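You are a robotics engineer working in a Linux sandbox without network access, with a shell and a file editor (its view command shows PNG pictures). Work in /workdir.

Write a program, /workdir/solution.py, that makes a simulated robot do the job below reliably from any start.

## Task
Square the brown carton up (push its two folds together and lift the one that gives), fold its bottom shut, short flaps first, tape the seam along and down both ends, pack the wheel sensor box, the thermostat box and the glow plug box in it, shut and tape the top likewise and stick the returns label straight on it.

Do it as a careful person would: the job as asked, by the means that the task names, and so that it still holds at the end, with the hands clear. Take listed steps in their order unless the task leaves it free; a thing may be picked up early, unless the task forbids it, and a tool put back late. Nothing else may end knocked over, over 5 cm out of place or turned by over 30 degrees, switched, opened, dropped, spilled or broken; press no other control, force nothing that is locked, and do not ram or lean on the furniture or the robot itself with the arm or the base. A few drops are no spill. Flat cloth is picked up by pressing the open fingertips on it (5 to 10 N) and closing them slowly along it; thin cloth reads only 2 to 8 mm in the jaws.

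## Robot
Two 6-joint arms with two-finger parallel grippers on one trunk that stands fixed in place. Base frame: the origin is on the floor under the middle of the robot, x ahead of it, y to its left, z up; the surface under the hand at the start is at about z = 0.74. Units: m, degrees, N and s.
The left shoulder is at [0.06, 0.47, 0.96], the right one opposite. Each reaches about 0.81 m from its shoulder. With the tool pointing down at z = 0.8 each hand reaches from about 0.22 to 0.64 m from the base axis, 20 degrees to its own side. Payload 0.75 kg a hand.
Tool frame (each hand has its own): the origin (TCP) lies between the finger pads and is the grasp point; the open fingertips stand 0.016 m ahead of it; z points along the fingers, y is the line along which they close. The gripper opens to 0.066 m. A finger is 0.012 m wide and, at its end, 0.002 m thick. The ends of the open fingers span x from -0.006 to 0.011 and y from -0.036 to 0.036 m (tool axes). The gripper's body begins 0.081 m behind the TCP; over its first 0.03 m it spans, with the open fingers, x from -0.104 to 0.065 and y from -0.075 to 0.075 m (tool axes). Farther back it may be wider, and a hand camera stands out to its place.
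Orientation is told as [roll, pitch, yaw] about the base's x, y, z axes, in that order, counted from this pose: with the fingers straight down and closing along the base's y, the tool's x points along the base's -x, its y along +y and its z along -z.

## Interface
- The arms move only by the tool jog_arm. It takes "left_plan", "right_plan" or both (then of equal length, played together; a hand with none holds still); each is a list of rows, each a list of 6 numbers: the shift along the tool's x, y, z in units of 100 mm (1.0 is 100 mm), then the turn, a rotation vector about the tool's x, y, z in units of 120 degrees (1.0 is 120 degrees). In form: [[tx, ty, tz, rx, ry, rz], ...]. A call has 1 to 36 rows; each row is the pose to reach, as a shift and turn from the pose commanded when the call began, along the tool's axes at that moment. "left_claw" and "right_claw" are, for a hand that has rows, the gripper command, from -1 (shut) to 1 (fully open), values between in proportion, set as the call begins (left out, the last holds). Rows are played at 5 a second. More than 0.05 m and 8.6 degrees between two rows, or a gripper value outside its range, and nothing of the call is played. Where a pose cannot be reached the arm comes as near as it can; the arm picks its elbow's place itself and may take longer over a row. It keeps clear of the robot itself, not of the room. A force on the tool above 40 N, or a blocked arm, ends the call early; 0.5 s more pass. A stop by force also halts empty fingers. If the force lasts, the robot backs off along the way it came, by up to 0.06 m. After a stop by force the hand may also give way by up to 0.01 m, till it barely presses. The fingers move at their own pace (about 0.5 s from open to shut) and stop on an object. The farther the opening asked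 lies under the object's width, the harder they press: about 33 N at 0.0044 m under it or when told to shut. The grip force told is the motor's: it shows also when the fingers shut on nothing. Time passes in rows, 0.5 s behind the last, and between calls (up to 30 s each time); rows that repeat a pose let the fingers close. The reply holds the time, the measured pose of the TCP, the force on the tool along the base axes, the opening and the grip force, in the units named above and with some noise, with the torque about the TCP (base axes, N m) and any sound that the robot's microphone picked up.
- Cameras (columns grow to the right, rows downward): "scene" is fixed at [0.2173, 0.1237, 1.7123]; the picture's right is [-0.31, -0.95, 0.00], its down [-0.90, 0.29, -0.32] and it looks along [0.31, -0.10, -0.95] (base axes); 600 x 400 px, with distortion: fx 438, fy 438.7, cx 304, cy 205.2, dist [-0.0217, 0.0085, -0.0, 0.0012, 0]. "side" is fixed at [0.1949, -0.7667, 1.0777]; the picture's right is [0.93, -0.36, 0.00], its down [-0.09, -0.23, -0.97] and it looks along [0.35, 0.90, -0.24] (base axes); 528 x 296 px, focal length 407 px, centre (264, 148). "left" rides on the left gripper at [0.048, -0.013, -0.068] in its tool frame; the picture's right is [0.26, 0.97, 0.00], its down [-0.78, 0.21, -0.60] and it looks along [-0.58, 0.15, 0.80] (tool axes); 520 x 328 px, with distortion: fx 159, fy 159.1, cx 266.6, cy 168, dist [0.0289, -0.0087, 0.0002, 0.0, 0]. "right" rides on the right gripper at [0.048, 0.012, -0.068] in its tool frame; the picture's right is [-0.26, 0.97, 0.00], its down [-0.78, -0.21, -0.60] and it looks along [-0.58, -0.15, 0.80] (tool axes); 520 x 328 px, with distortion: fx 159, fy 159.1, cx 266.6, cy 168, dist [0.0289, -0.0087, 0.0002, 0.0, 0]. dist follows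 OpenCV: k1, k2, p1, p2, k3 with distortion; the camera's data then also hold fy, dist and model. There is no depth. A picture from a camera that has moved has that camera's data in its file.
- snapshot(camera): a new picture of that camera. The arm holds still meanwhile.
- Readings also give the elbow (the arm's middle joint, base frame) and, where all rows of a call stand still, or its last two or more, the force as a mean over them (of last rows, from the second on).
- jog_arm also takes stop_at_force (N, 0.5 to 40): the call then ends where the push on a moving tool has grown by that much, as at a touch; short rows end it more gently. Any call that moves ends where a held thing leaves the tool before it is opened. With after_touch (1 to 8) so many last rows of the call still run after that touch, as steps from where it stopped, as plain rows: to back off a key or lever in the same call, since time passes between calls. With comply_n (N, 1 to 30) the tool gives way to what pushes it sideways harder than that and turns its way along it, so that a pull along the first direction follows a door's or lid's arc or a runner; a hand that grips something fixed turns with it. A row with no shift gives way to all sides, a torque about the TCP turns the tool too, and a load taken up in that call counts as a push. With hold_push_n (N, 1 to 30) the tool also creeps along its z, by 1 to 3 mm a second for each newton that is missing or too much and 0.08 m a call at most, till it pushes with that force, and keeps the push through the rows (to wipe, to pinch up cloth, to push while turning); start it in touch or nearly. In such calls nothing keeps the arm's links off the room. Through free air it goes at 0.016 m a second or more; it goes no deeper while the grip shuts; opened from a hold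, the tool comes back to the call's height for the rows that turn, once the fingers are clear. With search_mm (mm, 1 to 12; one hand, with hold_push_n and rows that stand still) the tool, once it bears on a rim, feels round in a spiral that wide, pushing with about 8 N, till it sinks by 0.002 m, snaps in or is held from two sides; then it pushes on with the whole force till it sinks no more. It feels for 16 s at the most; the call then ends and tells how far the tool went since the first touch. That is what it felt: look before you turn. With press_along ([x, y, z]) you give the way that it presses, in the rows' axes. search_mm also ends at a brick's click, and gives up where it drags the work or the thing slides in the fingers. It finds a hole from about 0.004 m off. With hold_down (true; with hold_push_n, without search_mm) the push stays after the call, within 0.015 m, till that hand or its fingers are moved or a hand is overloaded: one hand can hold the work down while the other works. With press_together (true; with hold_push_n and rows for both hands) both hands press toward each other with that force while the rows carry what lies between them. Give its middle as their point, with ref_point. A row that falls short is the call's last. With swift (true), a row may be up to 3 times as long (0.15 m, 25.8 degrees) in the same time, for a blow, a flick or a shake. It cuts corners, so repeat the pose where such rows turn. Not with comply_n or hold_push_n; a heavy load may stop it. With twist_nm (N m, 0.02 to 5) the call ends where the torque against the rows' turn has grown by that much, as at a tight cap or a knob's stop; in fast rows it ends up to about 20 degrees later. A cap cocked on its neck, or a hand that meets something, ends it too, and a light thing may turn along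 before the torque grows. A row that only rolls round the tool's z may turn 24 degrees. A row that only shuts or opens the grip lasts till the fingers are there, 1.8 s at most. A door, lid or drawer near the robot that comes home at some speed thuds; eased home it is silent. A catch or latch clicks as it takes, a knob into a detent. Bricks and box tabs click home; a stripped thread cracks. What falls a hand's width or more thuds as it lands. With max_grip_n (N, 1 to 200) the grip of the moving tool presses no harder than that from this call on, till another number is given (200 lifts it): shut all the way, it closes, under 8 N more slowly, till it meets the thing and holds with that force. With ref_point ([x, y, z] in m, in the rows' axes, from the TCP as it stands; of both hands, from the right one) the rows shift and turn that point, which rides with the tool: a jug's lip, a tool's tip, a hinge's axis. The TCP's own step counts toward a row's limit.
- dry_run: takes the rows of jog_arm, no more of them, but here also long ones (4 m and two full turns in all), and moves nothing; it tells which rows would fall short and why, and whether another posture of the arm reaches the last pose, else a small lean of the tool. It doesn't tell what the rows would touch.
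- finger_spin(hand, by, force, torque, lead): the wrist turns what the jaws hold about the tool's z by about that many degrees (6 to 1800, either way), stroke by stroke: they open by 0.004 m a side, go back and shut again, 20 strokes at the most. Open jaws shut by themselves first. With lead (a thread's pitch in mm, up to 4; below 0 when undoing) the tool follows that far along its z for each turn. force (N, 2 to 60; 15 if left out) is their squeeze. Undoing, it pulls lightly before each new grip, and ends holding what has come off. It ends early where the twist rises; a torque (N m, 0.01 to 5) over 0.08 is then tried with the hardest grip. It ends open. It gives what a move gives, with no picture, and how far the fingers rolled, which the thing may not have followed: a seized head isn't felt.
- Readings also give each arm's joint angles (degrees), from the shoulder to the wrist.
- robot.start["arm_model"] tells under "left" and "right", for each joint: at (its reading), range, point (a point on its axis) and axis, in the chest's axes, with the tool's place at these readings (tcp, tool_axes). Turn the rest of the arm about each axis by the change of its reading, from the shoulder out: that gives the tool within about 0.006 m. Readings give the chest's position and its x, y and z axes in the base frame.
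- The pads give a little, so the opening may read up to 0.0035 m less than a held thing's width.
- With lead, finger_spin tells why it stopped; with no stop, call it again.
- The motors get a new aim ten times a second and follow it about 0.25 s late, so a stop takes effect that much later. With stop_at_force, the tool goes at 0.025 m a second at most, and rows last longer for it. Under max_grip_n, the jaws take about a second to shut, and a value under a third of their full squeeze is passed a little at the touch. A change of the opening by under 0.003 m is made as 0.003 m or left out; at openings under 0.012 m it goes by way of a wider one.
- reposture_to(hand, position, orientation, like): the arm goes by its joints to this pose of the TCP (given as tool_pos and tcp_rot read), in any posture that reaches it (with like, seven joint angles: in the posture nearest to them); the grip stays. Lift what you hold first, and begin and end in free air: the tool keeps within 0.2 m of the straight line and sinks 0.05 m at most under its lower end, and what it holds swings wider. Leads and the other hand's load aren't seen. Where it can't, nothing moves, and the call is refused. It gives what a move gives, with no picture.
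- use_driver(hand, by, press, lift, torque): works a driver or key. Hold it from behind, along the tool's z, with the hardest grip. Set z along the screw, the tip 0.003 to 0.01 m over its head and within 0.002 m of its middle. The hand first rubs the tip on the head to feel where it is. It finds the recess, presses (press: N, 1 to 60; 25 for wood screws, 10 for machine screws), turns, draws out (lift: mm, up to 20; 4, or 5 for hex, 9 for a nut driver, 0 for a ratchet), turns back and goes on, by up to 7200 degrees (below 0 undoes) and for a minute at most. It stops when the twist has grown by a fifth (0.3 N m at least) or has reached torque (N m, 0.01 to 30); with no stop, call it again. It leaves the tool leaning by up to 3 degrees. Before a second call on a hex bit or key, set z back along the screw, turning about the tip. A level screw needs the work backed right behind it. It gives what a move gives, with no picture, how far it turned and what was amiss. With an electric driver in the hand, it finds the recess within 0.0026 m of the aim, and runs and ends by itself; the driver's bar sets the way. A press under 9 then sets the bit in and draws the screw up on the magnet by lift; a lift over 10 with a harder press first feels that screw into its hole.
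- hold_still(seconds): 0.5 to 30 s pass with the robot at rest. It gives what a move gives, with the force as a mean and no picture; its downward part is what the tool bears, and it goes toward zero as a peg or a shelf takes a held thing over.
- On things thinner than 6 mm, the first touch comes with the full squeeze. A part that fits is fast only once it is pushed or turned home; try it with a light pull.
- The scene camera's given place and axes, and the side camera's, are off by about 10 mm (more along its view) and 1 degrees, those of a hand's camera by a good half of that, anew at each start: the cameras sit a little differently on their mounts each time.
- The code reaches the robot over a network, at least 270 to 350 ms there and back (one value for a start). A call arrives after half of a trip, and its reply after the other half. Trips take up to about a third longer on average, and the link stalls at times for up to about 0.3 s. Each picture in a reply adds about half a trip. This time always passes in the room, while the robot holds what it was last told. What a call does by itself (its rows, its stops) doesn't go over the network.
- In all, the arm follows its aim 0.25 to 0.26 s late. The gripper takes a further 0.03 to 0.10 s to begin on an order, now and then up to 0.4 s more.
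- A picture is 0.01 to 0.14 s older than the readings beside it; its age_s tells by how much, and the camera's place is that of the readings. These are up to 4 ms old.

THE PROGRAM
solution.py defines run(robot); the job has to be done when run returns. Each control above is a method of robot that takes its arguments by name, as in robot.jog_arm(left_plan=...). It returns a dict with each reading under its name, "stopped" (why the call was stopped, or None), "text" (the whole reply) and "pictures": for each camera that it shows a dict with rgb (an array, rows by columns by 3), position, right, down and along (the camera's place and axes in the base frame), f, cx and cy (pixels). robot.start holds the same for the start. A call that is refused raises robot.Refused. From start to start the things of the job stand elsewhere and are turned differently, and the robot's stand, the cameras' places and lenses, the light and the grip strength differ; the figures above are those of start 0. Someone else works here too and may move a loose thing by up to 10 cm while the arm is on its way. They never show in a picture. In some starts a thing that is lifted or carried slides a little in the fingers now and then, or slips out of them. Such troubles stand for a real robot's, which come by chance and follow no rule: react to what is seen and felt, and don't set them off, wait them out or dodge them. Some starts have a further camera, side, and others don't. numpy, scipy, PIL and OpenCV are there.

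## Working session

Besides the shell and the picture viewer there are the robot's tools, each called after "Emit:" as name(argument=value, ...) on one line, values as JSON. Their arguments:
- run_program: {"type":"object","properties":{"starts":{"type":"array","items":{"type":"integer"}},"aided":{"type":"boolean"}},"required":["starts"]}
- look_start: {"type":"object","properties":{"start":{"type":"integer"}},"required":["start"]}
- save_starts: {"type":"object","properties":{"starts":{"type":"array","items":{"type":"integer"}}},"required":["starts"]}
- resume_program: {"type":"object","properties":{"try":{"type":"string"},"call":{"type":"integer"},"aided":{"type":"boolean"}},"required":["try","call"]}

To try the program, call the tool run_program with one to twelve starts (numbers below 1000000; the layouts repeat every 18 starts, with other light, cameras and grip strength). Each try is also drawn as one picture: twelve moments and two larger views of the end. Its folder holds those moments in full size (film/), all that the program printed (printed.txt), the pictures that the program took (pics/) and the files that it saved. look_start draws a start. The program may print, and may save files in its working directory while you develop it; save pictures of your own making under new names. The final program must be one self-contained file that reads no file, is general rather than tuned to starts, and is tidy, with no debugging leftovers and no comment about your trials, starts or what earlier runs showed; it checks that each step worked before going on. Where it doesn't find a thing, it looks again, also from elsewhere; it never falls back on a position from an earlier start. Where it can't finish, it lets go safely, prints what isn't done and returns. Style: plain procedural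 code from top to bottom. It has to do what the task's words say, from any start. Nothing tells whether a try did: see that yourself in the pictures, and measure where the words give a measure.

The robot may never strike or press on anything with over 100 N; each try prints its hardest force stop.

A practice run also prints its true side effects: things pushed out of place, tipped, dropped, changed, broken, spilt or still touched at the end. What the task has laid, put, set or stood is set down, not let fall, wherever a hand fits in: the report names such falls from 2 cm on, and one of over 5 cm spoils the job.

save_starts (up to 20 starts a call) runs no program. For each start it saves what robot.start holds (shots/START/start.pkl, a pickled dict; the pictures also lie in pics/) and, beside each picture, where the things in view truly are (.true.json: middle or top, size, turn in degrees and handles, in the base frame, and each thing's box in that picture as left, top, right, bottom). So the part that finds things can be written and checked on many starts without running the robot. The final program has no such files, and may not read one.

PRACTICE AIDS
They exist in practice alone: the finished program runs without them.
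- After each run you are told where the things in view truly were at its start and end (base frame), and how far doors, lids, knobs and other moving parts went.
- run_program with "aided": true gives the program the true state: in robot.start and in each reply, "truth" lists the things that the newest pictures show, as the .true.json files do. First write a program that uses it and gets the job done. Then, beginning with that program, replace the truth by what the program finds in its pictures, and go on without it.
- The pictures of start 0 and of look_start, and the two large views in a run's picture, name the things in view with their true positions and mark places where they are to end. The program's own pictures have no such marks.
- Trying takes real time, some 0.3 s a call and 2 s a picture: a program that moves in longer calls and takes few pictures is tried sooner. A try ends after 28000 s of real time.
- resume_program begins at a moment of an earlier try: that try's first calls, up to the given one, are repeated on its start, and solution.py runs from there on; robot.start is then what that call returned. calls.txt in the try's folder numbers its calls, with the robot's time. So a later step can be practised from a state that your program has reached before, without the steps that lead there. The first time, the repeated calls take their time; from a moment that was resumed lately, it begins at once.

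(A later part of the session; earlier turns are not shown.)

```bash
cd /workdir; cat src/3_sight.py src/4_find.py
```

```text
# ---------------------------------------------------------------- seeing
# Things are found by laying the outlines of their blocks on the edges in the pictures.

# Lowest and highest hue, saturation and brightness, once the bench's brown has been made neutral.
COLOURS = {"brown": ((22, 0.28, 0.08), (48, 1, 2)), "orange": ((13, 0.64, 0.07), (40, 1, 2)),
           "red": ((-15, 0.2, 0.12), (11, 1, 2)), "teal": ((165, 0.3, 0.12), (200, 1, 2)),
           "purple": ((245, 0.25, 0.1), (290, 1, 2)), "white": ((-60, 0, 0.55), (300, 0.2, 2)),
           "slate": ((170, 0.05, 0), (260, 0.7, 0.45)),
           "dark": ((-60, 0, 0), (300, 1, 0.12)), "grey": ((-60, 0, 0), (300, 0.25, 0.55))}
BROWN = vec(1, 0.8, 0.53)
scene_fix = np.zeros(6)


def snapshot(camera, shrink=1):
    """A new picture with all that is needed to measure in it. Shrinking sharpens what is too near to be in focus."""
    picture = call("snapshot", camera=camera)["pictures"][camera]
    rgb = cv2.resize(np.float32(picture["rgb"]) / 255, None, fx=1 / shrink, fy=1 / shrink, interpolation=cv2.INTER_AREA)
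    rgb = cv2.GaussianBlur(rgb, (0, 0), 0.6)
    wood = rgb[cv2.inRange(cv2.cvtColor(rgb, cv2.COLOR_RGB2HSV), (20, 0.25, 0.2), (60, 0.62, 1)) > 0]
    if wood.size > rgb.size / 20:
        gain = BROWN / np.median(wood, axis=0)
        rgb *= gain / gain[1]
    hsv = cv2.cvtColor(rgb, cv2.COLOR_RGB2HSV)
    hsv[..., 0] = (hsv[..., 0] + 60) % 360 - 60
    mount = vec(*picture["position"]), np.c_[picture["right"], picture["down"], picture["along"]]
    view = SimpleNamespace(
        camera=camera, mount=compose(inverse(read_pose(camera)), mount) if camera in SIDE else mount,
        focal=vec(picture["f"], picture.get("fy", picture["f"])) / shrink,
        centre=(vec(picture["cx"], picture["cy"]) + 0.5) / shrink - 0.5,
        lens=picture.get("dist", [0] * 4)[:4], joints={hand: read_joints(hand) for hand in SIDE},
        lab=cv2.cvtColor(rgb.clip(0, 1), cv2.COLOR_RGB2LAB) * np.float32([1, 1.5, 1.5]),
        shows={name: np.float32(cv2.inRange(hsv, *limits) > 0) for name, limits in COLOURS.items()})
    arms = arms_in(view) * np.maximum(view.shows["dark"], view.shows["grey"])
    view.free = 1 - cv2.dilate(cv2.erode(arms, np.ones((3, 3))), np.ones((1 + 8 // shrink,) * 2), borderValue=1)
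    return view


def eye(view):
    """The pose of the camera that took a view."""
    if view.camera not in SIDE:
        return compose(view.mount, (scene_fix[:3] / 1000, spin(scene_fix[3:])))
    fix = arm[view.camera].fix
    return compose(tool(view.camera, view.joints[view.camera] + fix[:6]),
                   (view.mount[0] + fix[6:9] / 1000, spin(fix[9:]) @ view.mount[1]))


def project(view, points):
    position, axes = eye(view)
    local = (points - position) @ axes
    x, y = np.moveaxis(local[..., :2] / np.maximum(local[..., 2:], 1e-3), -1, 0)
    (k1, k2, p1, p2), r2 = view.lens, np.minimum(x * x + y * y, 4.5)
    gain = 1 + r2 * (k1 + r2 * k2) + 2 * np.clip(p1 * y + p2 * x, -0.1, 0.1)
    return np.stack([x * gain + p2 * r2, y * gain + p1 * r2], axis=-1) * view.focal + view.centre


def sample(image, pixels):
    """An image's values at a list or a table of pixels; 0 outside it."""
    values = np.zeros(pixels.shape[:-1] + image.shape[2:], np.float32)
    if len(pixels):
        values.flat = cv2.remap(image, np.float32(pixels).reshape(len(pixels), -1, 2), None, cv2.INTER_LINEAR)
    return values


def arms_in(view):
    """A mask of where the arms may show."""
    position, axes = eye(view)
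    rows, columns = view.lab.shape[:2]
    grid = (np.dstack(np.meshgrid(np.arange(2, columns, 4), np.arange(2, rows, 4))) - view.centre) / view.focal
    rays = unit(np.dstack([grid, np.ones(grid.shape[:2])])) @ axes.T
    mask = np.zeros(grid.shape[:2], np.float32)
    for hand, q in view.joints.items():
        middles, radii = balls(hand, (q + arm[hand].fix[:6])[None])
        away = middles[0] - position
        along = np.maximum(rays @ away.T, 0)
        spans = norm(away, axis=1)
        mask[(spans**2 - along**2 < np.minimum(radii + 0.015, spans * 0.7)**2 * (spans > radii)).any(axis=2)] = 1
    return cv2.resize(mask, (columns, rows), interpolation=cv2.INTER_NEAREST)


@cache
def edge_spots(half, sides, spacing):
    """Spots along the edges of a block: place, direction and the two faces that meet there."""
    angles = np.arange(sides) * 360 / sides
    faces = spin(Z, angles) @ X / half
    corners = spin(Z, angles - 180 / sides) @ X * half / cos(180 / sides)
    spots = []
    for k in range(sides):
        up = Z * half[2]
        edges = [(corners[k - 1] + s * up, corners[k] + s * up, s * Z / half[2]) for s in (1, -1)]
        for a, b, face in edges + [(corners[k] - up, corners[k] + up, faces[k])]:
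            count = round(norm(b - a) / spacing)
            spots += [(a + (b - a) * (i + 0.5) / count, unit(b - a), faces[k - 1], face) for i in range(count)]
    return np.array(spots)


def ray_enters(position, rays, block):
    """At what multiple of their length some rays enter a block; infinite where they miss it."""
    start, steps = (position - block.middle) @ block.axes, rays @ block.axes + 1e-12
    enter = ((-np.sign(steps) * block.half - start) / steps).max(axis=1)
    leave = ((np.sign(steps) * block.half - start) / steps).min(axis=1)
    return np.where((enter < leave) & (leave > 0), enter, np.inf)


def outline(view, name):
    """The spots where the outline of a thing should show, with the way out of it in the picture."""
    position, parts, found = eye(view)[0], blocks(name, view.joints), []
    for index, block in enumerate(parts):
        spots = edge_spots(tuple(block.half), block.sides, 0.008 if norm(position - block.middle) > 0.1 else 0.002)
        facing = spots[:, 2:] @ ((position - block.middle) @ block.axes) > 1
        spots = spots[(facing[:, 0] != facing[:, 1]) & bool(block.colour)]
        found.append((np.full(len(spots), index), spots[:, 0] / block.half, *(spots.swapaxes(0, 1)[:2] @ block.axes.T)))
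    part, local, out, along = map(np.concatenate, zip(*found))
    points = np.array([block.middle for block in parts])[part] + out
    rays = points - position
    aside = unit(np.cross(rays, along))
    aside *= np.sign((aside * out).sum(axis=1, keepdims=True)) * norm(rays, axis=1, keepdims=True) / view.focal[0]
    keep = rays @ eye(view)[1][:, 2] > 0.02
    for index, block in enumerate(parts):
        alike = np.array([abs(other.axes[:, 2] @ block.axes[:, 2]) > 0.95 for other in parts])[part]
        enters = ray_enters(position, rays + aside, block)
        keep &= (part == index) | np.where(alike & (name == "carton"), np.isinf(enters), enters > 1)
    for block in [block for other in things if other != name for block in blocks(other, view.joints)]:
        keep &= ray_enters(position, rays, block) > 0.995
    pixels = project(view, points)
    normals = unit((project(view, points + along * 1e-4) - pixels)[:, ::-1] * [1, -1] + 1e-12)
    normals *= np.sign((normals * (project(view, points + aside) - pixels)).sum(axis=1, keepdims=True))
    return SimpleNamespace(part=part[keep], local=local[keep], points=points[keep], pixels=pixels[keep],
                           normals=normals[keep], colours=np.array([block.colour for block in parts])[part[keep]])


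def contrast(view, pixels, normals, colour):
    """How sharply a patch of a colour ends at some pixels, going along the normals."""
    across, along = (norm(sample(view.lab, pixels + step) - sample(view.lab, pixels - step), axis=-1)
                     for step in (normals * 0.7, normals[..., ::-1] * [0.7, -0.7]))
    inside, outside = (sample(view.shows[colour], pixels + normals * reach) for reach in (-1.5, 2))
    return np.maximum(across - along, 0) * inside * (1 - 0.9 * outside * (colour != "brown")) * sample(view.free, pixels)


def belief(strength):
    return strength**2 / (strength**2 + 6)


def match(view, name, window):
    """The outline's spots that the arms leave free, each with the edge found within some pixels of it."""
    spots = outline(view, name)
    free = sample(view.free, spots.pixels) > 0.5
    spots = SimpleNamespace(**{key: values[free] for key, values in vars(spots).items()})
    offsets = np.arange(-window, window + 0.1, 0.25 if window < 5 else 1)
    pixels = spots.pixels[:, None] + spots.normals[:, None] * offsets[:, None]
    strength = np.zeros(pixels.shape[:2])
    for colour in set(spots.colours):
        own = spots.colours == colour
        strength[own] = contrast(view, pixels[own], spots.normals[own, None], colour)
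    merit = belief(strength) * (strength >= maximum_filter(strength, (1, 7))) * np.exp(-(offsets / window)**2 / 2)
    spots.edges, spots.belief = pixels[np.arange(len(pixels)), merit.argmax(axis=1)], merit.max(axis=1)
    return spots


def agreement(views, name):
    """The share of a thing's outline that lies on edges. An outline that hardly shows counts for little."""
    beliefs = np.concatenate([match(view, name, 2).belief for view in views])
    return beliefs.sum() / (len(beliefs) + 6)


def fit(views, names, unknowns, windows):
    """Adjust unknowns, pairs of an array and how far off it may be, till the outlines lie on the edges."""
    slots = [(values, i, spreads[i]) for values, spreads in unknowns for i in np.flatnonzero(spreads)]
    gone = np.zeros(len(slots))

    def misses():
        parts = [Block(*map(np.array, zip(*blocks(name, views[0].joints)))) for name in names]
        found = []
        for view, matches in zip(views, marks):
            points = [block.middle[m.part] + np.einsum("nij,nj->ni", block.axes[m.part], m.local * block.half[m.part])
                      for block, m in zip(parts, matches)]
            found.append(project(view, np.concatenate(points)))
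        return ((np.concatenate(found) - edges) * normals).sum(axis=1)

    for window in windows:
        marks = [[match(view, name, window) for name in names] for view in views]
        edges, normals, beliefs = map(np.concatenate, zip(*[(m.edges, m.normals, m.belief) for row in marks for m in row]))
        now, slopes, step = misses(), [], np.zeros(len(slots))
        for values, i, spread in slots:
            values[i] += spread / 100
            slopes.append((misses() - now) * 100)
            values[i] -= spread / 100
        slopes = np.array(slopes)
        for _ in range(12):
            weighted = slopes * 0.3 * beliefs / (1 + ((now + step @ slopes) / (window / 3))**2) / (window / 2)**2
            step = -np.linalg.solve(weighted @ slopes.T + np.eye(len(slots)), weighted @ now + gone)
        gone += step
        for (values, i, spread), part in zip(slots, step):
            values[i] += spread * part


def search(view, name, reach):
    """The three states, within a reach in x, y and yaw, in which a thing's outline best suits a view."""
    state = things[name].state
    guess = state.copy()
    size = max(norm(block.middle) + norm(block.half) for block in things[name].shape(state))
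    xs, ys, yaws = (np.linspace(-limit, limit, 1 + 2 * int(limit / step + 0.5))
                    for limit, step in zip(reach, (0.007, 0.007, min(0.5 / size, 10))))
    shifts = np.stack(np.meshgrid(xs, ys, 0, indexing="ij"), axis=-1)[:, :, 0]
    grid = np.dstack(np.meshgrid(np.arange(view.lab.shape[1]), np.arange(view.lab.shape[0])))

    @cache
    def edge_map(colour, sector):
        edges = belief(contrast(view, grid, vec(cos(sector * 20), sin(sector * 20)), colour)) + 0.3 * (1 - view.free)
        return cv2.GaussianBlur(maximum_filter(cv2.blur(np.float32(edges), (2, 2)), 3), (0, 0), 1) - np.float32(0.3)

    scores = np.zeros((len(yaws), len(xs), len(ys)))
    for score, yaw in zip(scores, yaws):
        state[YAW] = guess[YAW] + yaw
        spots, first = outline(view, name), blocks(name)[0]
        likely = sample(cv2.blur(view.shows[first.colour], (15, 15)) + 1 - view.free, project(view, first.middle + shifts)) > 0.1
        chosen = slice(None, None, 1 + len(spots.points) // 120)
        for point, normal, colour in zip(spots.points[chosen], spots.normals[chosen], spots.colours[chosen]):
            values = sample(edge_map(colour, round(heading(normal) / 20) % 18), project(view, point + shifts[likely]))
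            score[likely] += values / len(spots.points[chosen])
    state[:] = guess
    peaks = np.argsort(-scores * (scores >= maximum_filter(scores, 5)), axis=None)[:3]
    return [guess + np.r_[shifts[i, j], 0, 0, yaws[k], 0 * guess[6:]] for k, i, j in zip(*np.unravel_index(peaks, scores.shape))]
# ---------------------------------------------------------------- finding the things

SURE = 0.55
# Where and how each thing is first looked for: a state, and how far in x, y and yaw it may be from that.
AREAS = {"carton": (on_bench("carton", [0.48, 0, 0, 0, 90, 0, 2] + [0] * 8), (0.2, 0.25, 45)),
         "gun": (on_bench("gun", [0.5, -0.45, 0, 180, 0, 90]), (0.3, 0.3, 70)),
         "label": (vec(0.45, -0.35, BENCH + 0.075, 0, 0, 0), (0.27, 0.27, 60)),
         "leaflet": (vec(0.75, 0, BENCH, 0, 0, 0), (0.22, 0.3, 35)),
         **{name: (on_bench(name, [0.5, 0.2, 0, 0, 0, 0]), (0.33, 0.5, 90)) for name in BOXES}}
# Viewpoints (x, y, z, azimuth, dip, roll) of the left hand; those of the right are their mirror images.
VIEWPOINTS = [(0.4, 0.4, 1.0, 0, 80, 0), (0.51, 0.31, 0.92, -120, 60, 0), (0.51, 0.16, 0.91, -120, 60, 0),
              (0.34, 0.04, 0.91, 0, 60, 0), (0.37, 0.03, 0.92, 0, 60, 90), (0.32, 0.06, 0.89, 0, 40, 180),
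              (0.33, 0.14, 0.89, 30, 40, 180), (0.47, 0.34, 0.9, -90, 40, 180), (0.51, 0.27, 0.93, -120, 60, 180)]


def scan_flaps(views, flaps):
    """Give some flaps the angles at which their outlines suit the views best."""
    state, angles, scores = things["carton"].state, np.arange(-26, 112, 4), []
    expected = state[flaps]
    for angle in angles:
        state[flaps] = angle
        merit = sum(np.bincount(m.part, m.belief - 0.45, 12) for m in [match(view, "carton", 3) for view in views])
        scores.append(merit[np.subtract(flaps, SHEAR + 1)] - abs(angle - expected) / 15)
    state[flaps] = angles[np.argmax(scores, axis=0)]


def polish(views, name):
    """Settle a thing's state on the edges near it, and tell how well it then agrees with the views."""
    state = things[name].state
    creases = 2 * (state[SHEAR:] < [180] + [80] * 8) * (state[SHEAR] > 10) if name == "carton" else []
    fit(views, [name], [(state, [0.01, 0.01, 0, 0, 0, 5, *creases])], (8, 5, 3, 2))
    return agreement(views, name)


def locate(views, name, guesses, reach):
    """Give a thing the best state within reach of some guesses, if that is sure."""
    state, found = things[name].state, [(SURE, things[name].state.copy())]
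    for guess in guesses:
        state[:] = guess
        for start in [guess] + search(views[0], name, reach):
            state[:] = start
            found.append((polish(views, name), state.copy()))
    score, state[:] = max(found, key=lambda pair: pair[0])
    return score > SURE


def look(name, hands=(), guesses=None):
    """Find a thing anew, near where it is expected, and give the views that it was found in."""
    views = [snapshot(camera) for camera in ("scene", *hands)]
    guesses = guesses or [things[name].state.copy()]
    for view in sorted(views, key=lambda view: view.camera == "scene" and in_view(view, name) < 0.5):
        others = [other for other in views if other is not view]
        if locate([view] + others, name, guesses, (0.11, 0.11, 90 if name in BOXES else 30)):
            return views
    raise Trouble(f"the {name} is not seen where it should be")


def in_view(view, name):
    """The share of a thing's outline that is in a picture and not behind an arm."""
    free = sample(view.free, outline(view, name).pixels)
    return free.sum() / max(len(free), 1)


def view_from(hand, viewpoint):
    """A list of the hand's view from a viewpoint; empty where there is no room."""
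    x, y, z, azimuth, dip, roll = viewpoint
    way = [(vec(x, y * SIDE[hand], z), pointing(azimuth * SIDE[hand], dip, roll * SIDE[hand]))]
    if room(hand, way, 0.066, ()) < 0.01:
        return []
    begin_way(hand, way, 0.066, ())
    return [snapshot(hand)]


def hunt(name, guesses, reach):
    """Look for a thing with the arms out of the way, and then with the hands' cameras."""
    for hand in SIDE:
        rest(hand)
    found = locate([snapshot("scene")], name, guesses, reach)
    for hand in sorted(SIDE, key=lambda hand: -SIDE[hand] * guesses[0][1]):
        for viewpoint in (0.36, 0.4, 1.05, 0, 75, 0), (0.3, 0.28, 1.12, -50, 60, 0):
            if not found:
                views = view_from(hand, viewpoint)
                found = views and locate(views, name, guesses, reach)
        rest(hand)
    if not found:
        raise Trouble(f"the {name} is not found")


def seek(name, guesses=None):
    """Find a thing anew while both hands are free."""
    guesses = guesses or [things[name].state.copy()]
    try:
        look(name, guesses=guesses)
    except Trouble:
        hunt(name, guesses, (0.25, 0.35, 90) if name in BOXES else (0.18, 0.18, 50))


def approach(name, plan, jaws, touching=()):
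    """Bring hands to the ways that a plan gives for a thing, and follow the thing if it moved meanwhile."""
    for _ in range(4):
        before = plan()
        for hand, way in before.items():
            begin_way(hand, way, jaws, (name, *touching))
        look(name, before)
        ways = plan()
        if all(norm(ways[hand][0][0] - way[0][0]) < 0.015 and norm(turn_between(ways[hand][0][1], way[0][1])) < 10
               for hand, way in before.items()):
            return ways
    raise Trouble(f"the {name} does not stay in its place")


def survey():
    """Find all things, and find the errors of the cameras and joints from many views of them."""
    things.clear()
    for hand in SIDE:
        rest(hand)
    views = [snapshot("scene")]
    for name, (guess, reach) in AREAS.items():
        things[name] = thing(SHAPES[name], *guess)
        if not locate(views, name, [guess], reach):
            hunt(name, [guess], reach)
    for hand in SIDE:
        views += [view for viewpoint in VIEWPOINTS for view in view_from(hand, viewpoint)]
        rest(hand)
    errors = [(arm[hand].fix, [0.4, 0.4, 0.4, 3, 3, 3, 6, 6, 6, 0.5, 0.5, 0.5]) for hand in SIDE]
    places = [(found.state, [0.03, 0.03, 0, 0, 0, 3]) for found in things.values()]
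    fit(views, list(things), errors + places + [(scene_fix, [12, 12, 20, 1, 1, 1])], (30, 30, 20, 20, 12, 8, 4, 3, 2, 2))
    if min(agreement(views, name) for name in things) < SURE:
        raise Trouble("the cameras do not agree on where the things are")
    place_feeder()


def place_feeder():
    position, axes = place("label")
    things["feeder"] = thing(feeder_blocks, *position + axes @ vec(0.026, 0, -0.038), 0, 0, heading(axes[:, 0]))


def look_in_hand(name, views):
    """See how a held thing sits between the fingers, in which it may have slid."""
    state, found = things[name].state, []
    views, before = [snapshot(things[name].holder, 2), *[view for view in views if view.camera != things[name].holder]], state.copy()
    for slide, tilt in product((0, -0.015, 0.015), (0, -10, 10)):
        set_pose(state, compose((X * slide, spin(Y, tilt)), pose_of(before)))
        fit(views, [name], [(state, [0.01, 0.0005, 0.015, 0.5, 5, 0.5])], (16, 12, 8, 4, 3))
        found.append((agreement(views, name), state.copy()))
    score, state[:] = max(found, key=lambda pair: pair[0])
    if score < 0.25:
        state[:] = before
        raise Trouble(f"the {name} is not seen in the hand")
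```

```bash
cd /workdir; cat src/5_carton.py src/6_seal.py
```

```text
# ---------------------------------------------------------------- squaring and turning the carton

# Where the carton stands (x, y, yaw) while it is folded, taped, packed and labelled.
WORK = (0.435, -0.05, 37)


def level_frame(state):
    """The carton's middle, and level axes with y along its seam."""
    return state[:3].copy(), spin(Z, state[YAW])


def upper_flaps():
    return FLAPS[round(cos(things["carton"].state[PITCH]))]


def sheared(state, angle):
    """The state of the lying carton once its short walls have swung to an angle."""
    other = state.copy()
    other[:3] += spin(Z, state[YAW])[:, 1] * WIDE / 2 * (cos(state[SHEAR]) - cos(angle))
    other[SHEAR] = angle
    return on_bench("carton", other)


def pin_pose(state, inward, height):
    """The left fingertips, flat, at the edge of the lying carton's lowest flap."""
    middle, axes = level_frame(sheared(state, 90))
    spot = vec(-LONG_HINGE - FLAP + inward, -0.035, BENCH + height - middle[2])
    return compose((middle, axes), tip_at(spot, pointing(-27, np.interp(state[0], (0.45, 0.48), (53, 42)), -90), y=0.002))


def lifting_way(state, first, last, gap=0.0):
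    """The right fingers' way as they push the right fold toward the left one and lift it."""
    middle, axes = level_frame(sheared(state, 90))
    way = []
    for angle in np.linspace(first, last, 1 + int(abs(last - first) / 4)):
        lean = np.interp(angle, (0, 20, 60, 90), (3, 15, 50, 55))
        fold = spin(X, -angle) @ vec(np.interp(angle, (60, 90), (0, 0.035)), -0.167, -0.004)
        press = vec(0, np.interp(angle, (2, 15), (0.003, 0.015)), np.interp(angle, (2, 30), (0.01, 0.003)))
        spot = vec(-0.07, -0.123, -WIDE / 2) + fold + spin(X, -max(angle, 90 - lean)) @ (press - Z * gap)
        way.append(compose((middle, axes), tip_at(spot, pointing(90, 90 - lean), x=-0.006)))
    return way


def squaring_ways(state):
    beside = lifting_way(state, state[SHEAR], state[SHEAR], 0.016)
    return {"left": [pin_pose(state, -0.018, 0.04), pin_pose(state, -0.018, 0)],
            "right": [shifted(beside[0], Z * 0.06)] + beside + lifting_way(state, state[SHEAR], 133)[::5]}


def room_to_square(state):
    """How much room there is for the hands and for the flat carton itself."""
    middle, axes = level_frame(state)
    spots = middle + np.array(list(product(np.linspace(-0.137, 0.137, 9), np.linspace(-0.205, 0.205, 13), [0.01]))) @ axes.T
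    return min(*[room(hand, way, 0, ("carton", *BOXES)) for hand, way in squaring_ways(state).items()],
               *[distance(spots, block).min() - 0.015 for name in ("gun", "feeder", "leaflet") for block in blocks(name)])


def dragging_way(start, end, axes):
    """Fingertips press on a spot and drag it to another. They go a little beyond it, as the arm gives."""
    beyond = end + (end - start) * 0.01 / max(norm(end - start), 0.008)
    spots = [start + Z * 0.05, start - Z * 0.012, beyond - Z * 0.012, end - Z * 0.004, end + Z * 0.05]
    return [tip_at(spot, axes, x=0.006) for spot in spots]


def slide_flat():
    """Drag the flat carton to where there is room to square it."""
    state = things["carton"].state
    goals = [np.r_[x, y, state[2:YAW], yaw, state[SHEAR:]]
             for x, yaw, y in product((0.48, 0.465, 0.45), (0, -5, 5), np.arange(-0.01, 0.05, 0.01))]
    goal = max(goals, key=lambda goal: min(room_to_square(goal), 0.002))

    def plan():
        spots = {hand: [middle + axes @ vec(-0.02, 0.11 * SIDE[hand], 0.003) for middle, axes in map(level_frame, (state, goal))]
                 for hand in SIDE}
        return {hand: dragging_way(*spots[hand], pointing(-30 * SIDE[hand], 70)) for hand in SIDE}

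    for _ in range(4):
        near = (abs(state - goal)[[0, 1, YAW]] < (0.012, 0.025, 4)).all()
        if state[SHEAR] > 10 or near and room_to_square(state) > -0.003:
            return
        move(approach("carton", plan, 0.02, BOXES), step=0.008, free=True)
        state[:] = goal
        look("carton")
    raise Trouble("there is no room to square the carton")


def pin_lower_layer(state):
    """Feel for the bench, then set the left fingertips on the strip of the lowest flap that sticks out."""
    def height():
        position, axes = actual("left")
        return (position + axes @ vec(0, 0.002, 0.016))[2] - BENCH

    move({"left": pin_pose(state, -0.016, 0.01)}, step=0.01, free=True)
    move({"left": pin_pose(state, -0.016, -0.007)}, step=0.005)
    bench = height()
    move({"left": pin_pose(state, -0.017, bench + 0.009)}, free=True)
    move({"left": pin_pose(state, -0.01, bench + 0.0065)}, free=True)
    inward = 0.015 * (state[SHEAR] > 20)
    move({"left": [pin_pose(state, inward + x, bench + z) for x, z in ((0.004, 0.0065), (0.01, 0), (0.007, -0.012))]}, step=0.003)
    print("pin", round(bench * 1000, 1), round((height() - bench) * 1000, 1))


def square_up():
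    """Push the right fold in against the pinned lower layer, lift it, and hold it past upright till it stays square."""
    state = things["carton"].state
    seek("carton", [sheared(state, angle) for angle in ((2,) if state[SHEAR] < 10 else (2, 45, 65, 85))])
    slide_flat()
    ways = approach("carton", lambda: squaring_ways(state), 0, BOXES)
    start = state.copy()
    pin_lower_layer(start)
    try:
        move({"right": ways["right"][:2]}, step=0.01, free=True)
        state[:] = sheared(start, 90)
        move({"right": lifting_way(start, start[SHEAR], 133)}, step=0.015)
        call("hold_still", seconds=20)
        move({"right": lifting_way(start, 133, 70)}, free=True)
    finally:
        back = -level_frame(start)[1][:, 0]
        move({"left": [meant("left", back * x + Z * z) for x, z in ((0.005, 0.014), (0.035, 0.018), (0.045, 0.07))]},
             step=0.008, free=True)
    call("hold_still", seconds=3)
    look("carton", SIDE, [sheared(start, angle) for angle in (2, 70, 90)])
    if abs(state[SHEAR] - 90) > 6:
        raise Trouble("the carton did not stay square")


def carton_way(x, y, pitch, yaw):
    """Poses that lift the carton just off the bench, turn it and set it down at a place."""
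    start = things["carton"].state
    way, changing = [pose_of(start)], [0, 1, PITCH, YAW]
    for share in np.linspace(0, 1, 10):
        state = start.copy()
        state[changing] += ((x, y, pitch, yaw) - start[changing]) * np.clip(share * vec(1.2, 1.5, 1, 1.5) - [0.2, 0, 0, 0], 0, 1)
        way.append(shifted(pose_of(on_bench("carton", state)), Z * 0.014))
    return way + [shifted(way[-1], -Z * 0.015)]


def flap_hold(hand, dip, roll):
    """In the carton's axes, the pose that has the tip of an open short flap between the jaws."""
    state = things["carton"].state
    end = 1 if state[FLAPS[-1][0]] > 45 else -1
    flap = carton_blocks(state)[FLAPS[end][hand == "right"] - SHEAR - 1]
    return flap.middle + Z * end * (FLAP / 2 - 0.013), spin(Y, -state[PITCH]) @ pointing(0, dip, roll)


def carry(x, y, pitch, yaw):
    """Take the carton by its open short flaps and stand it at a place, those flaps up."""
    state = things["carton"].state
    leans = list(product((0, 180), (68, 80, 55) if pitch == state[PITCH] else (22, 14, 30)))

    def carrying_way(hand, roll, dip):
        way = [compose(pose, flap_hold(hand, dip, roll)) for pose in carton_way(x, y, pitch, yaw)]
        return [shifted(way[0], pointing(state[YAW], dip + 20)[:, 2] * -0.055), *way,
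                (way[-1][0] + Z * 0.045, pointing(yaw, 68, roll))]

    def plan():
        return {hand: roomiest(hand, [carrying_way(hand, *lean) for lean in leans], 0.04) for hand in SIDE}

    ways = approach("carton", plan, 0.04)
    move({hand: way[:2] for hand, way in ways.items()}, step=0.01)
    try:
        grip(SIDE, 15, 0.0005, 0.008)
        move({hand: way[2:-2] for hand, way in ways.items()}, step=0.014)
        move({hand: way[-2] for hand, way in ways.items()}, step=0.005)
        state[:] = on_bench("carton", [x, y, 0, 0, pitch, yaw, *state[SHEAR:]])
    finally:
        set_jaws(SIDE, 0.03)
    move({hand: way[-1] for hand, way in ways.items()}, step=0.01, free=True)
    look("carton", SIDE)


def stand_up(pitch):
    """Bring the carton from lying, with open flaps toward the robot, to standing at the working place."""
    state = things["carton"].state
    if state[PITCH] != pitch:
        carry(0.41, 0, pitch, 0)
    to_work()


def shove(x, y, yaw):
    """Slide the standing carton to a place, two opposite corners of it between the open jaws."""
    state = things["carton"].state
    dips = (50, 65, 35) if state[upper_flaps()].min() > 45 else (33,)

    def shoving_way(hand, diagonal, dip):
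        out = vec(diagonal, 1, 0) * SIDE[hand]
        at = tip_at(out * vec(FLANK - 0.022, END - 0.022, 0) + Z * 0.03, pointing(heading(-out), dip), -0.006)
        near = [shifted(at, out * 0.02 + Z * 0.04), shifted(at, out * 0.015)]
        start, end = level_frame(state), (vec(x, y, state[2]), spin(Z, yaw))
        return [*[compose(start, pose) for pose in near], *[compose(blend(start, end, k / 4), at) for k in range(5)],
                *[compose(end, pose) for pose in near[::-1]]]

    def plan():
        options = [{hand: roomiest(hand, [shoving_way(hand, diagonal, dip) for dip in dips], 0.066) for hand in SIDE}
                   for diagonal in (1, -1)]
        return max(options, key=lambda ways: min(0, *[room(hand, way, 0.066) for hand, way in ways.items()]))

    move(approach("carton", plan, 0.066), step=0.008, turn=3, free=True)
    state[[0, 1, YAW]] = x, y, yaw
    look("carton", SIDE)


def to_work():
    state = things["carton"].state
    for _ in range(3):
        if norm(state[:2] - WORK[:2]) < 0.02 and abs(state[YAW] - WORK[2]) < 6:
            return
        if state[upper_flaps()].max() < 20:
            carry(*WORK[:2], state[PITCH], WORK[2])
        else:
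            shove(*WORK)
    raise Trouble("the carton does not get to the working place")


def lay_down():
    """Take the carton, its bottom up, between the fingertips of both hands and lay it with its open top toward the robot."""
    state = things["carton"].state

    def squeeze(hand, depth):
        axes = pointing(-90 * SIDE[hand], 8 * (hand == "right"))
        spot = tip_at(vec(-0.042, SIDE[hand] * (END + BOARD / 2 - depth), 0.012), axes)
        return compose((np.zeros(3), spin(Y, -180)), spot)

    def plan():
        way = carton_way(0.48, 0.03, 270, 0)
        return {hand: [compose(way[0], squeeze(hand, -0.025))] + [compose(pose, squeeze(hand, 0.0055)) for pose in way]
                + [compose(way[-1], squeeze(hand, -0.025))] for hand in SIDE}

    shove(0.43, 0, 15)
    ways = approach("carton", plan, 0.045)
    move({hand: way[:2] for hand, way in ways.items()}, step=0.005)
    move({hand: way[2:-2] for hand, way in ways.items()}, step=0.012)
    move({hand: way[-2:] for hand, way in ways.items()}, step=0.006, free=True)
    state[:] = on_bench("carton", [0.48, 0.03, 0, 0, 270, 0, *state[SHEAR:]])
    look("carton")
# ---------------------------------------------------------------- folding and taping

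GUN_GRIP = vec(0.182, 0.033, 0.007), spin(Z, 180)


def at_carton(spot, axes, x=0.0):
    """The tool pose with the fingertips at a spot, all in the carton's level axes."""
    return compose(level_frame(things["carton"].state), tip_at(spot, axes, x))


def beside_flap(hinge, angle, radius, gap):
    """A spot outside a flap that is folded in by an angle."""
    out = unit(hinge * [1, 1, 0])
    return hinge + (Z * cos(angle) - out * sin(angle)) * radius + (out * cos(angle) + Z * sin(angle)) * gap


def fold_short_flaps():
    """Fold both short flaps far in and hold them there, so that they spring back only to level."""
    def push(hand, angle, gap=0.002):
        spot = beside_flap(vec(0, END * SIDE[hand], SHORT_HINGE), angle, np.interp(angle, (90, 135), (0.06, 0.04)), gap)
        axes = pointing(-90 if hand == "left" else 60, np.interp(angle, (0, 90, 150), (55, 60, 75)))
        return at_carton(spot + X * 0.015 * (hand == "right"), axes, np.interp(angle, (30, 60), (-0.006, 0.006)))

    def plan():
        return {hand: [push(hand, 0, 0.03)] + [push(hand, angle) for angle in range(0, 161, 5)] for hand in SIDE}

    seek("carton")
    to_work()
    move(approach("carton", plan, 0, BOXES))
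    call("hold_still", seconds=12)
    move({hand: [push(hand, angle) for angle in range(150, 49, -10)] + [push(hand, 40, 0.06)] for hand in SIDE}, free=True)
    state, flaps = things["carton"].state, upper_flaps()[:2]
    state[flaps] = 93
    scan_flaps(look("carton", SIDE), flaps)
    if state[flaps].min() < 84:
        raise Trouble("a short flap springs up again")


def fold_long_flaps():
    """Fold both long flaps shut, the nearer one ahead, so that the open left hand ends up holding down both."""
    def push(hand, angle, gap=0.0):
        gap += np.interp(angle, (0, 90), (0.002, -0.003))
        if hand == "left":
            spot = beside_flap(vec(FLANK, 0, LONG_HINGE), angle, 0.063, gap) + vec(-0.024, 0.07, 0)
            return at_carton(spot, pointing(-90, 50), 0.006)
        spot = beside_flap(vec(-FLANK, 0, LONG_HINGE), np.interp(angle, (0, 20, 55), (0, 20, 90)),
                           np.interp(angle, (30, 55), (0.063, 0.04)), gap + 0.004)
        return at_carton(spot + Y * 0.07, pointing(0, 45))

    def plan():
        return {hand: [shifted(push(hand, 0, 0.02), Z * 0.05), push(hand, 0, 0.02)]
                + [push(hand, angle) for angle in range(0, 91, 5)] for hand in SIDE}

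    state = things["carton"].state
    set_jaws(["left"], 0.048)
    set_jaws(["right"], 0)
    move(approach("carton", plan, None))
    state[upper_flaps()] = 90
    move({"left": push("left", 90, -0.007)}, step=0.004)
    move({"right": [push("right", 90, 0.02), push("right", 20, 0.05)]}, step=0.01, free=True)


def raising_path(gun, lean=0):
    """Postures that grip the lying gun and tip it up on its roller, the wrist bending in the arm's own plane."""
    start, axes = compose(gun, GUN_GRIP)
    across = unit(np.cross(Z, start - shoulder("right")))
    foot = (vec(0, 0, 0.029) - GUN_GRIP[0]) @ GUN_GRIP[1]
    way = []
    for share in np.linspace(lean / 64, 1, 13):
        turned = spin(across, -64 * share) @ axes @ spin(Z, 35 * min(1, 1.2 * share))
        position = gun[0] + Z * (0.011 * sin(64 * share) - 0.029) - turned @ foot
        way.append((position - across * (across @ (position - start)), turned))
    way += [shifted(way[-1], Z * height) for height in (0.01, 0.02, 0.04, 0.06, 0.08, 0.1)]
    return postures_along("right", way, posture_near("right", way[0], vec(0, 30, 70, 0, 80, 0)))


def gun_way(gun, lean=0):
    """The way down to the lying gun's handle, with the hand leaning toward the robot."""
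    position, axes = compose(gun, GUN_GRIP)
    axes = spin(gun[1][:, 0], -lean) @ axes
    return [(position - axes[:, 2] * 0.05, axes), (position, axes)]


def take_gun():
    def plan():
        return {"right": roomiest("right", [gun_way(place("gun"), lean) for lean in range(0, 41, 8)], 0.05, ["gun"])}

    way = approach("gun", plan, 0.05)["right"]
    job.gun_home = place("gun")
    move({"right": way}, step=0.008)
    grip(["right"], 200, 0.017, 0.034)
    hold("right", "gun", 3)
    set_pose(things["gun"].state, inverse(GUN_GRIP))
    path = raising_path(job.gun_home, norm(turn_between(way[1][1], gun_way(job.gun_home)[1][1])))
    swing("right", path[:13])
    arm["right"].weight = 5
    swing("right", path[13:])
    settle("right")


def put_gun_back():
    """Lay the gun where it lay, or as near to there as the upright hand reaches."""
    homes = [shifted(job.gun_home, -X * nearer) for nearer in np.arange(0, 0.15, 0.005)]
    home = max(homes, key=lambda home: room("right", gun_way(home), 0.05) > 0)
    path = raising_path(home)
    travel("right", path[-1])
    swing("right", path[:11:-1])
    arm["right"].weight = 3
    swing("right", path[11::-1])
    unhold("gun")
    set_pose(things["gun"].state, home)
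    set_jaws(["right"], 0.045)
    move({"right": meant("right", Z * 0.06)}, free=True)
    look("gun", ["right"])


def roller_pose(y, z, facing, pitch, force, gap=0.0):
    """The tool pose that has the gun's roller press on a spot along the seam or under it.

    facing is the way that the carton faces there, pitch that of the handle, both about the axis across the seam.
    """
    normal, handle = vec(0, sin(facing), cos(facing)), vec(0, cos(pitch), sin(pitch))
    roller = vec(0, y, LID + z) + normal * (ROLLER + gap)
    position, axes = compose((roller, np.c_[handle, np.cross(X, handle), X]), inverse(pose_of(things["gun"].state)))
    give, twist = normal * force * vec(0, 0.0014, 0.001), np.cross(roller - position, normal * force) * 5
    return compose(level_frame(things["carton"].state), (position - give, spin(-twist) @ axes))


def draw_tape(tail):
    """Roll tape up one end, along the seam and down the other end, and cut it there."""
    def roll(*stops, **options):
        move({"right": [roller_pose(*stop) for stop in stops]}, step=0.006, turn=3, **options)

    def steadying_pose(height):
        return at_carton(vec(0.07, 0.06, LID + height), pointing(-152, 48), 0.006)

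    end = END + BOARD / 2
    begin_way("right", [roller_pose(-end, 0.03, -90, 95, 0, 0.03), roller_pose(-end, -tail, -90, 95, 0, 0.015)])
    look_in_hand("gun", look("carton", ["left"]))
    roll((-end, 0, -90, 95, 0, 0.025), (-end, -tail - 0.004, -90, 95, 0, 0.015), (-end, -tail, -90, 95, 0, 0.009), free=True)
    link.heard = ""
    roll((-end, -tail, -90, 95, 5), (-end, 0, -90, 95, 5), (-end, 0, -80, 92, 0, 0.003), (-end, 0, -40, 88, 0, 0.005),
         (-end + 0.012, 0, 0, 85, 0, 0.004), (-end + 0.014, 0, 0, 85, 15), (-0.03, 0, 0, 80, 15))
    if "rip" not in link.heard:
        raise Trouble("the tape does not take hold")
    move({"left": meant("left", Z * 0.03)}, free=True)
    move({"left": steadying_pose(0.02)}, jaws=0)
    move({"left": steadying_pose(-0.012)}, step=0.005)
    roll((end, 0, 0, 78, 15), (end, 0, 45, 75, 0), (end, 0, 80, 60, 0, 0.004), (end, -0.015, 90, 30, 0, 0.004))
    roll((end, -0.015, 90, 30, 6), (end, -tail, 90, 30, 6))
    roll(*[(end, -tail, 90, pitch, 4) for pitch in (40, 50, 65)], (end, -tail, 90, 55, 0, 0.04))
    move({"right": [roller_pose(end, 0.05, 90, 50, 0, 0.04), roller_pose(-end - 0.08, 0.05, 90, 80, 0)]}, free=True)
    move({"left": meant("left", Z * 0.04)}, free=True)


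def tape_share(views, spots, facing):
    """The share of some spots, given in the carton's level axes, at which a view shows tape."""
    middle, axes = level_frame(things["carton"].state)
    points = middle + spots @ axes.T
    seen = [sample(view.shows["orange"], project(view, points)) for view in views
            if (eye(view)[0] - points[0]) @ axes @ facing > 0.02]
    return np.max(seen, axis=0).mean()


def check_tape():
    """Look at the seam and at both ends."""
    for hand, side in SIDE.items():
        ways = [[at_carton(vec(0, 0.155 * side, 0.05), pointing(-90 * side - turn, dip))]
                for turn, dip in product((0, 15, -15), (80, 65, 95))]
        begin_way(hand, roomiest(hand, ways, 0.066, ()), 0.066, ())
    views = look("carton", SIDE)
    shares = [tape_share(views, np.linspace((0.008, -0.115, LID), (0.008, 0.115, LID), 40), Z)]
    shares += [tape_share(views, np.linspace((0, s * END, LID - 0.005), (0, s * END, LID - 0.04), 10), s * Y) for s in (1, -1)]
    print("tape", np.round(shares, 2))
    if min(shares) < 0.9:
        raise Trouble("the tape does not lie all along the seam and down both ends")


def seal():
    """Shut the long flaps of the carton's upper end and tape them."""
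    state = things["carton"].state
    fold_long_flaps()
    take_gun()
    draw_tape(0.058 if state[PITCH] == 180 else 0.047)
    put_gun_back()
    check_tape()
```

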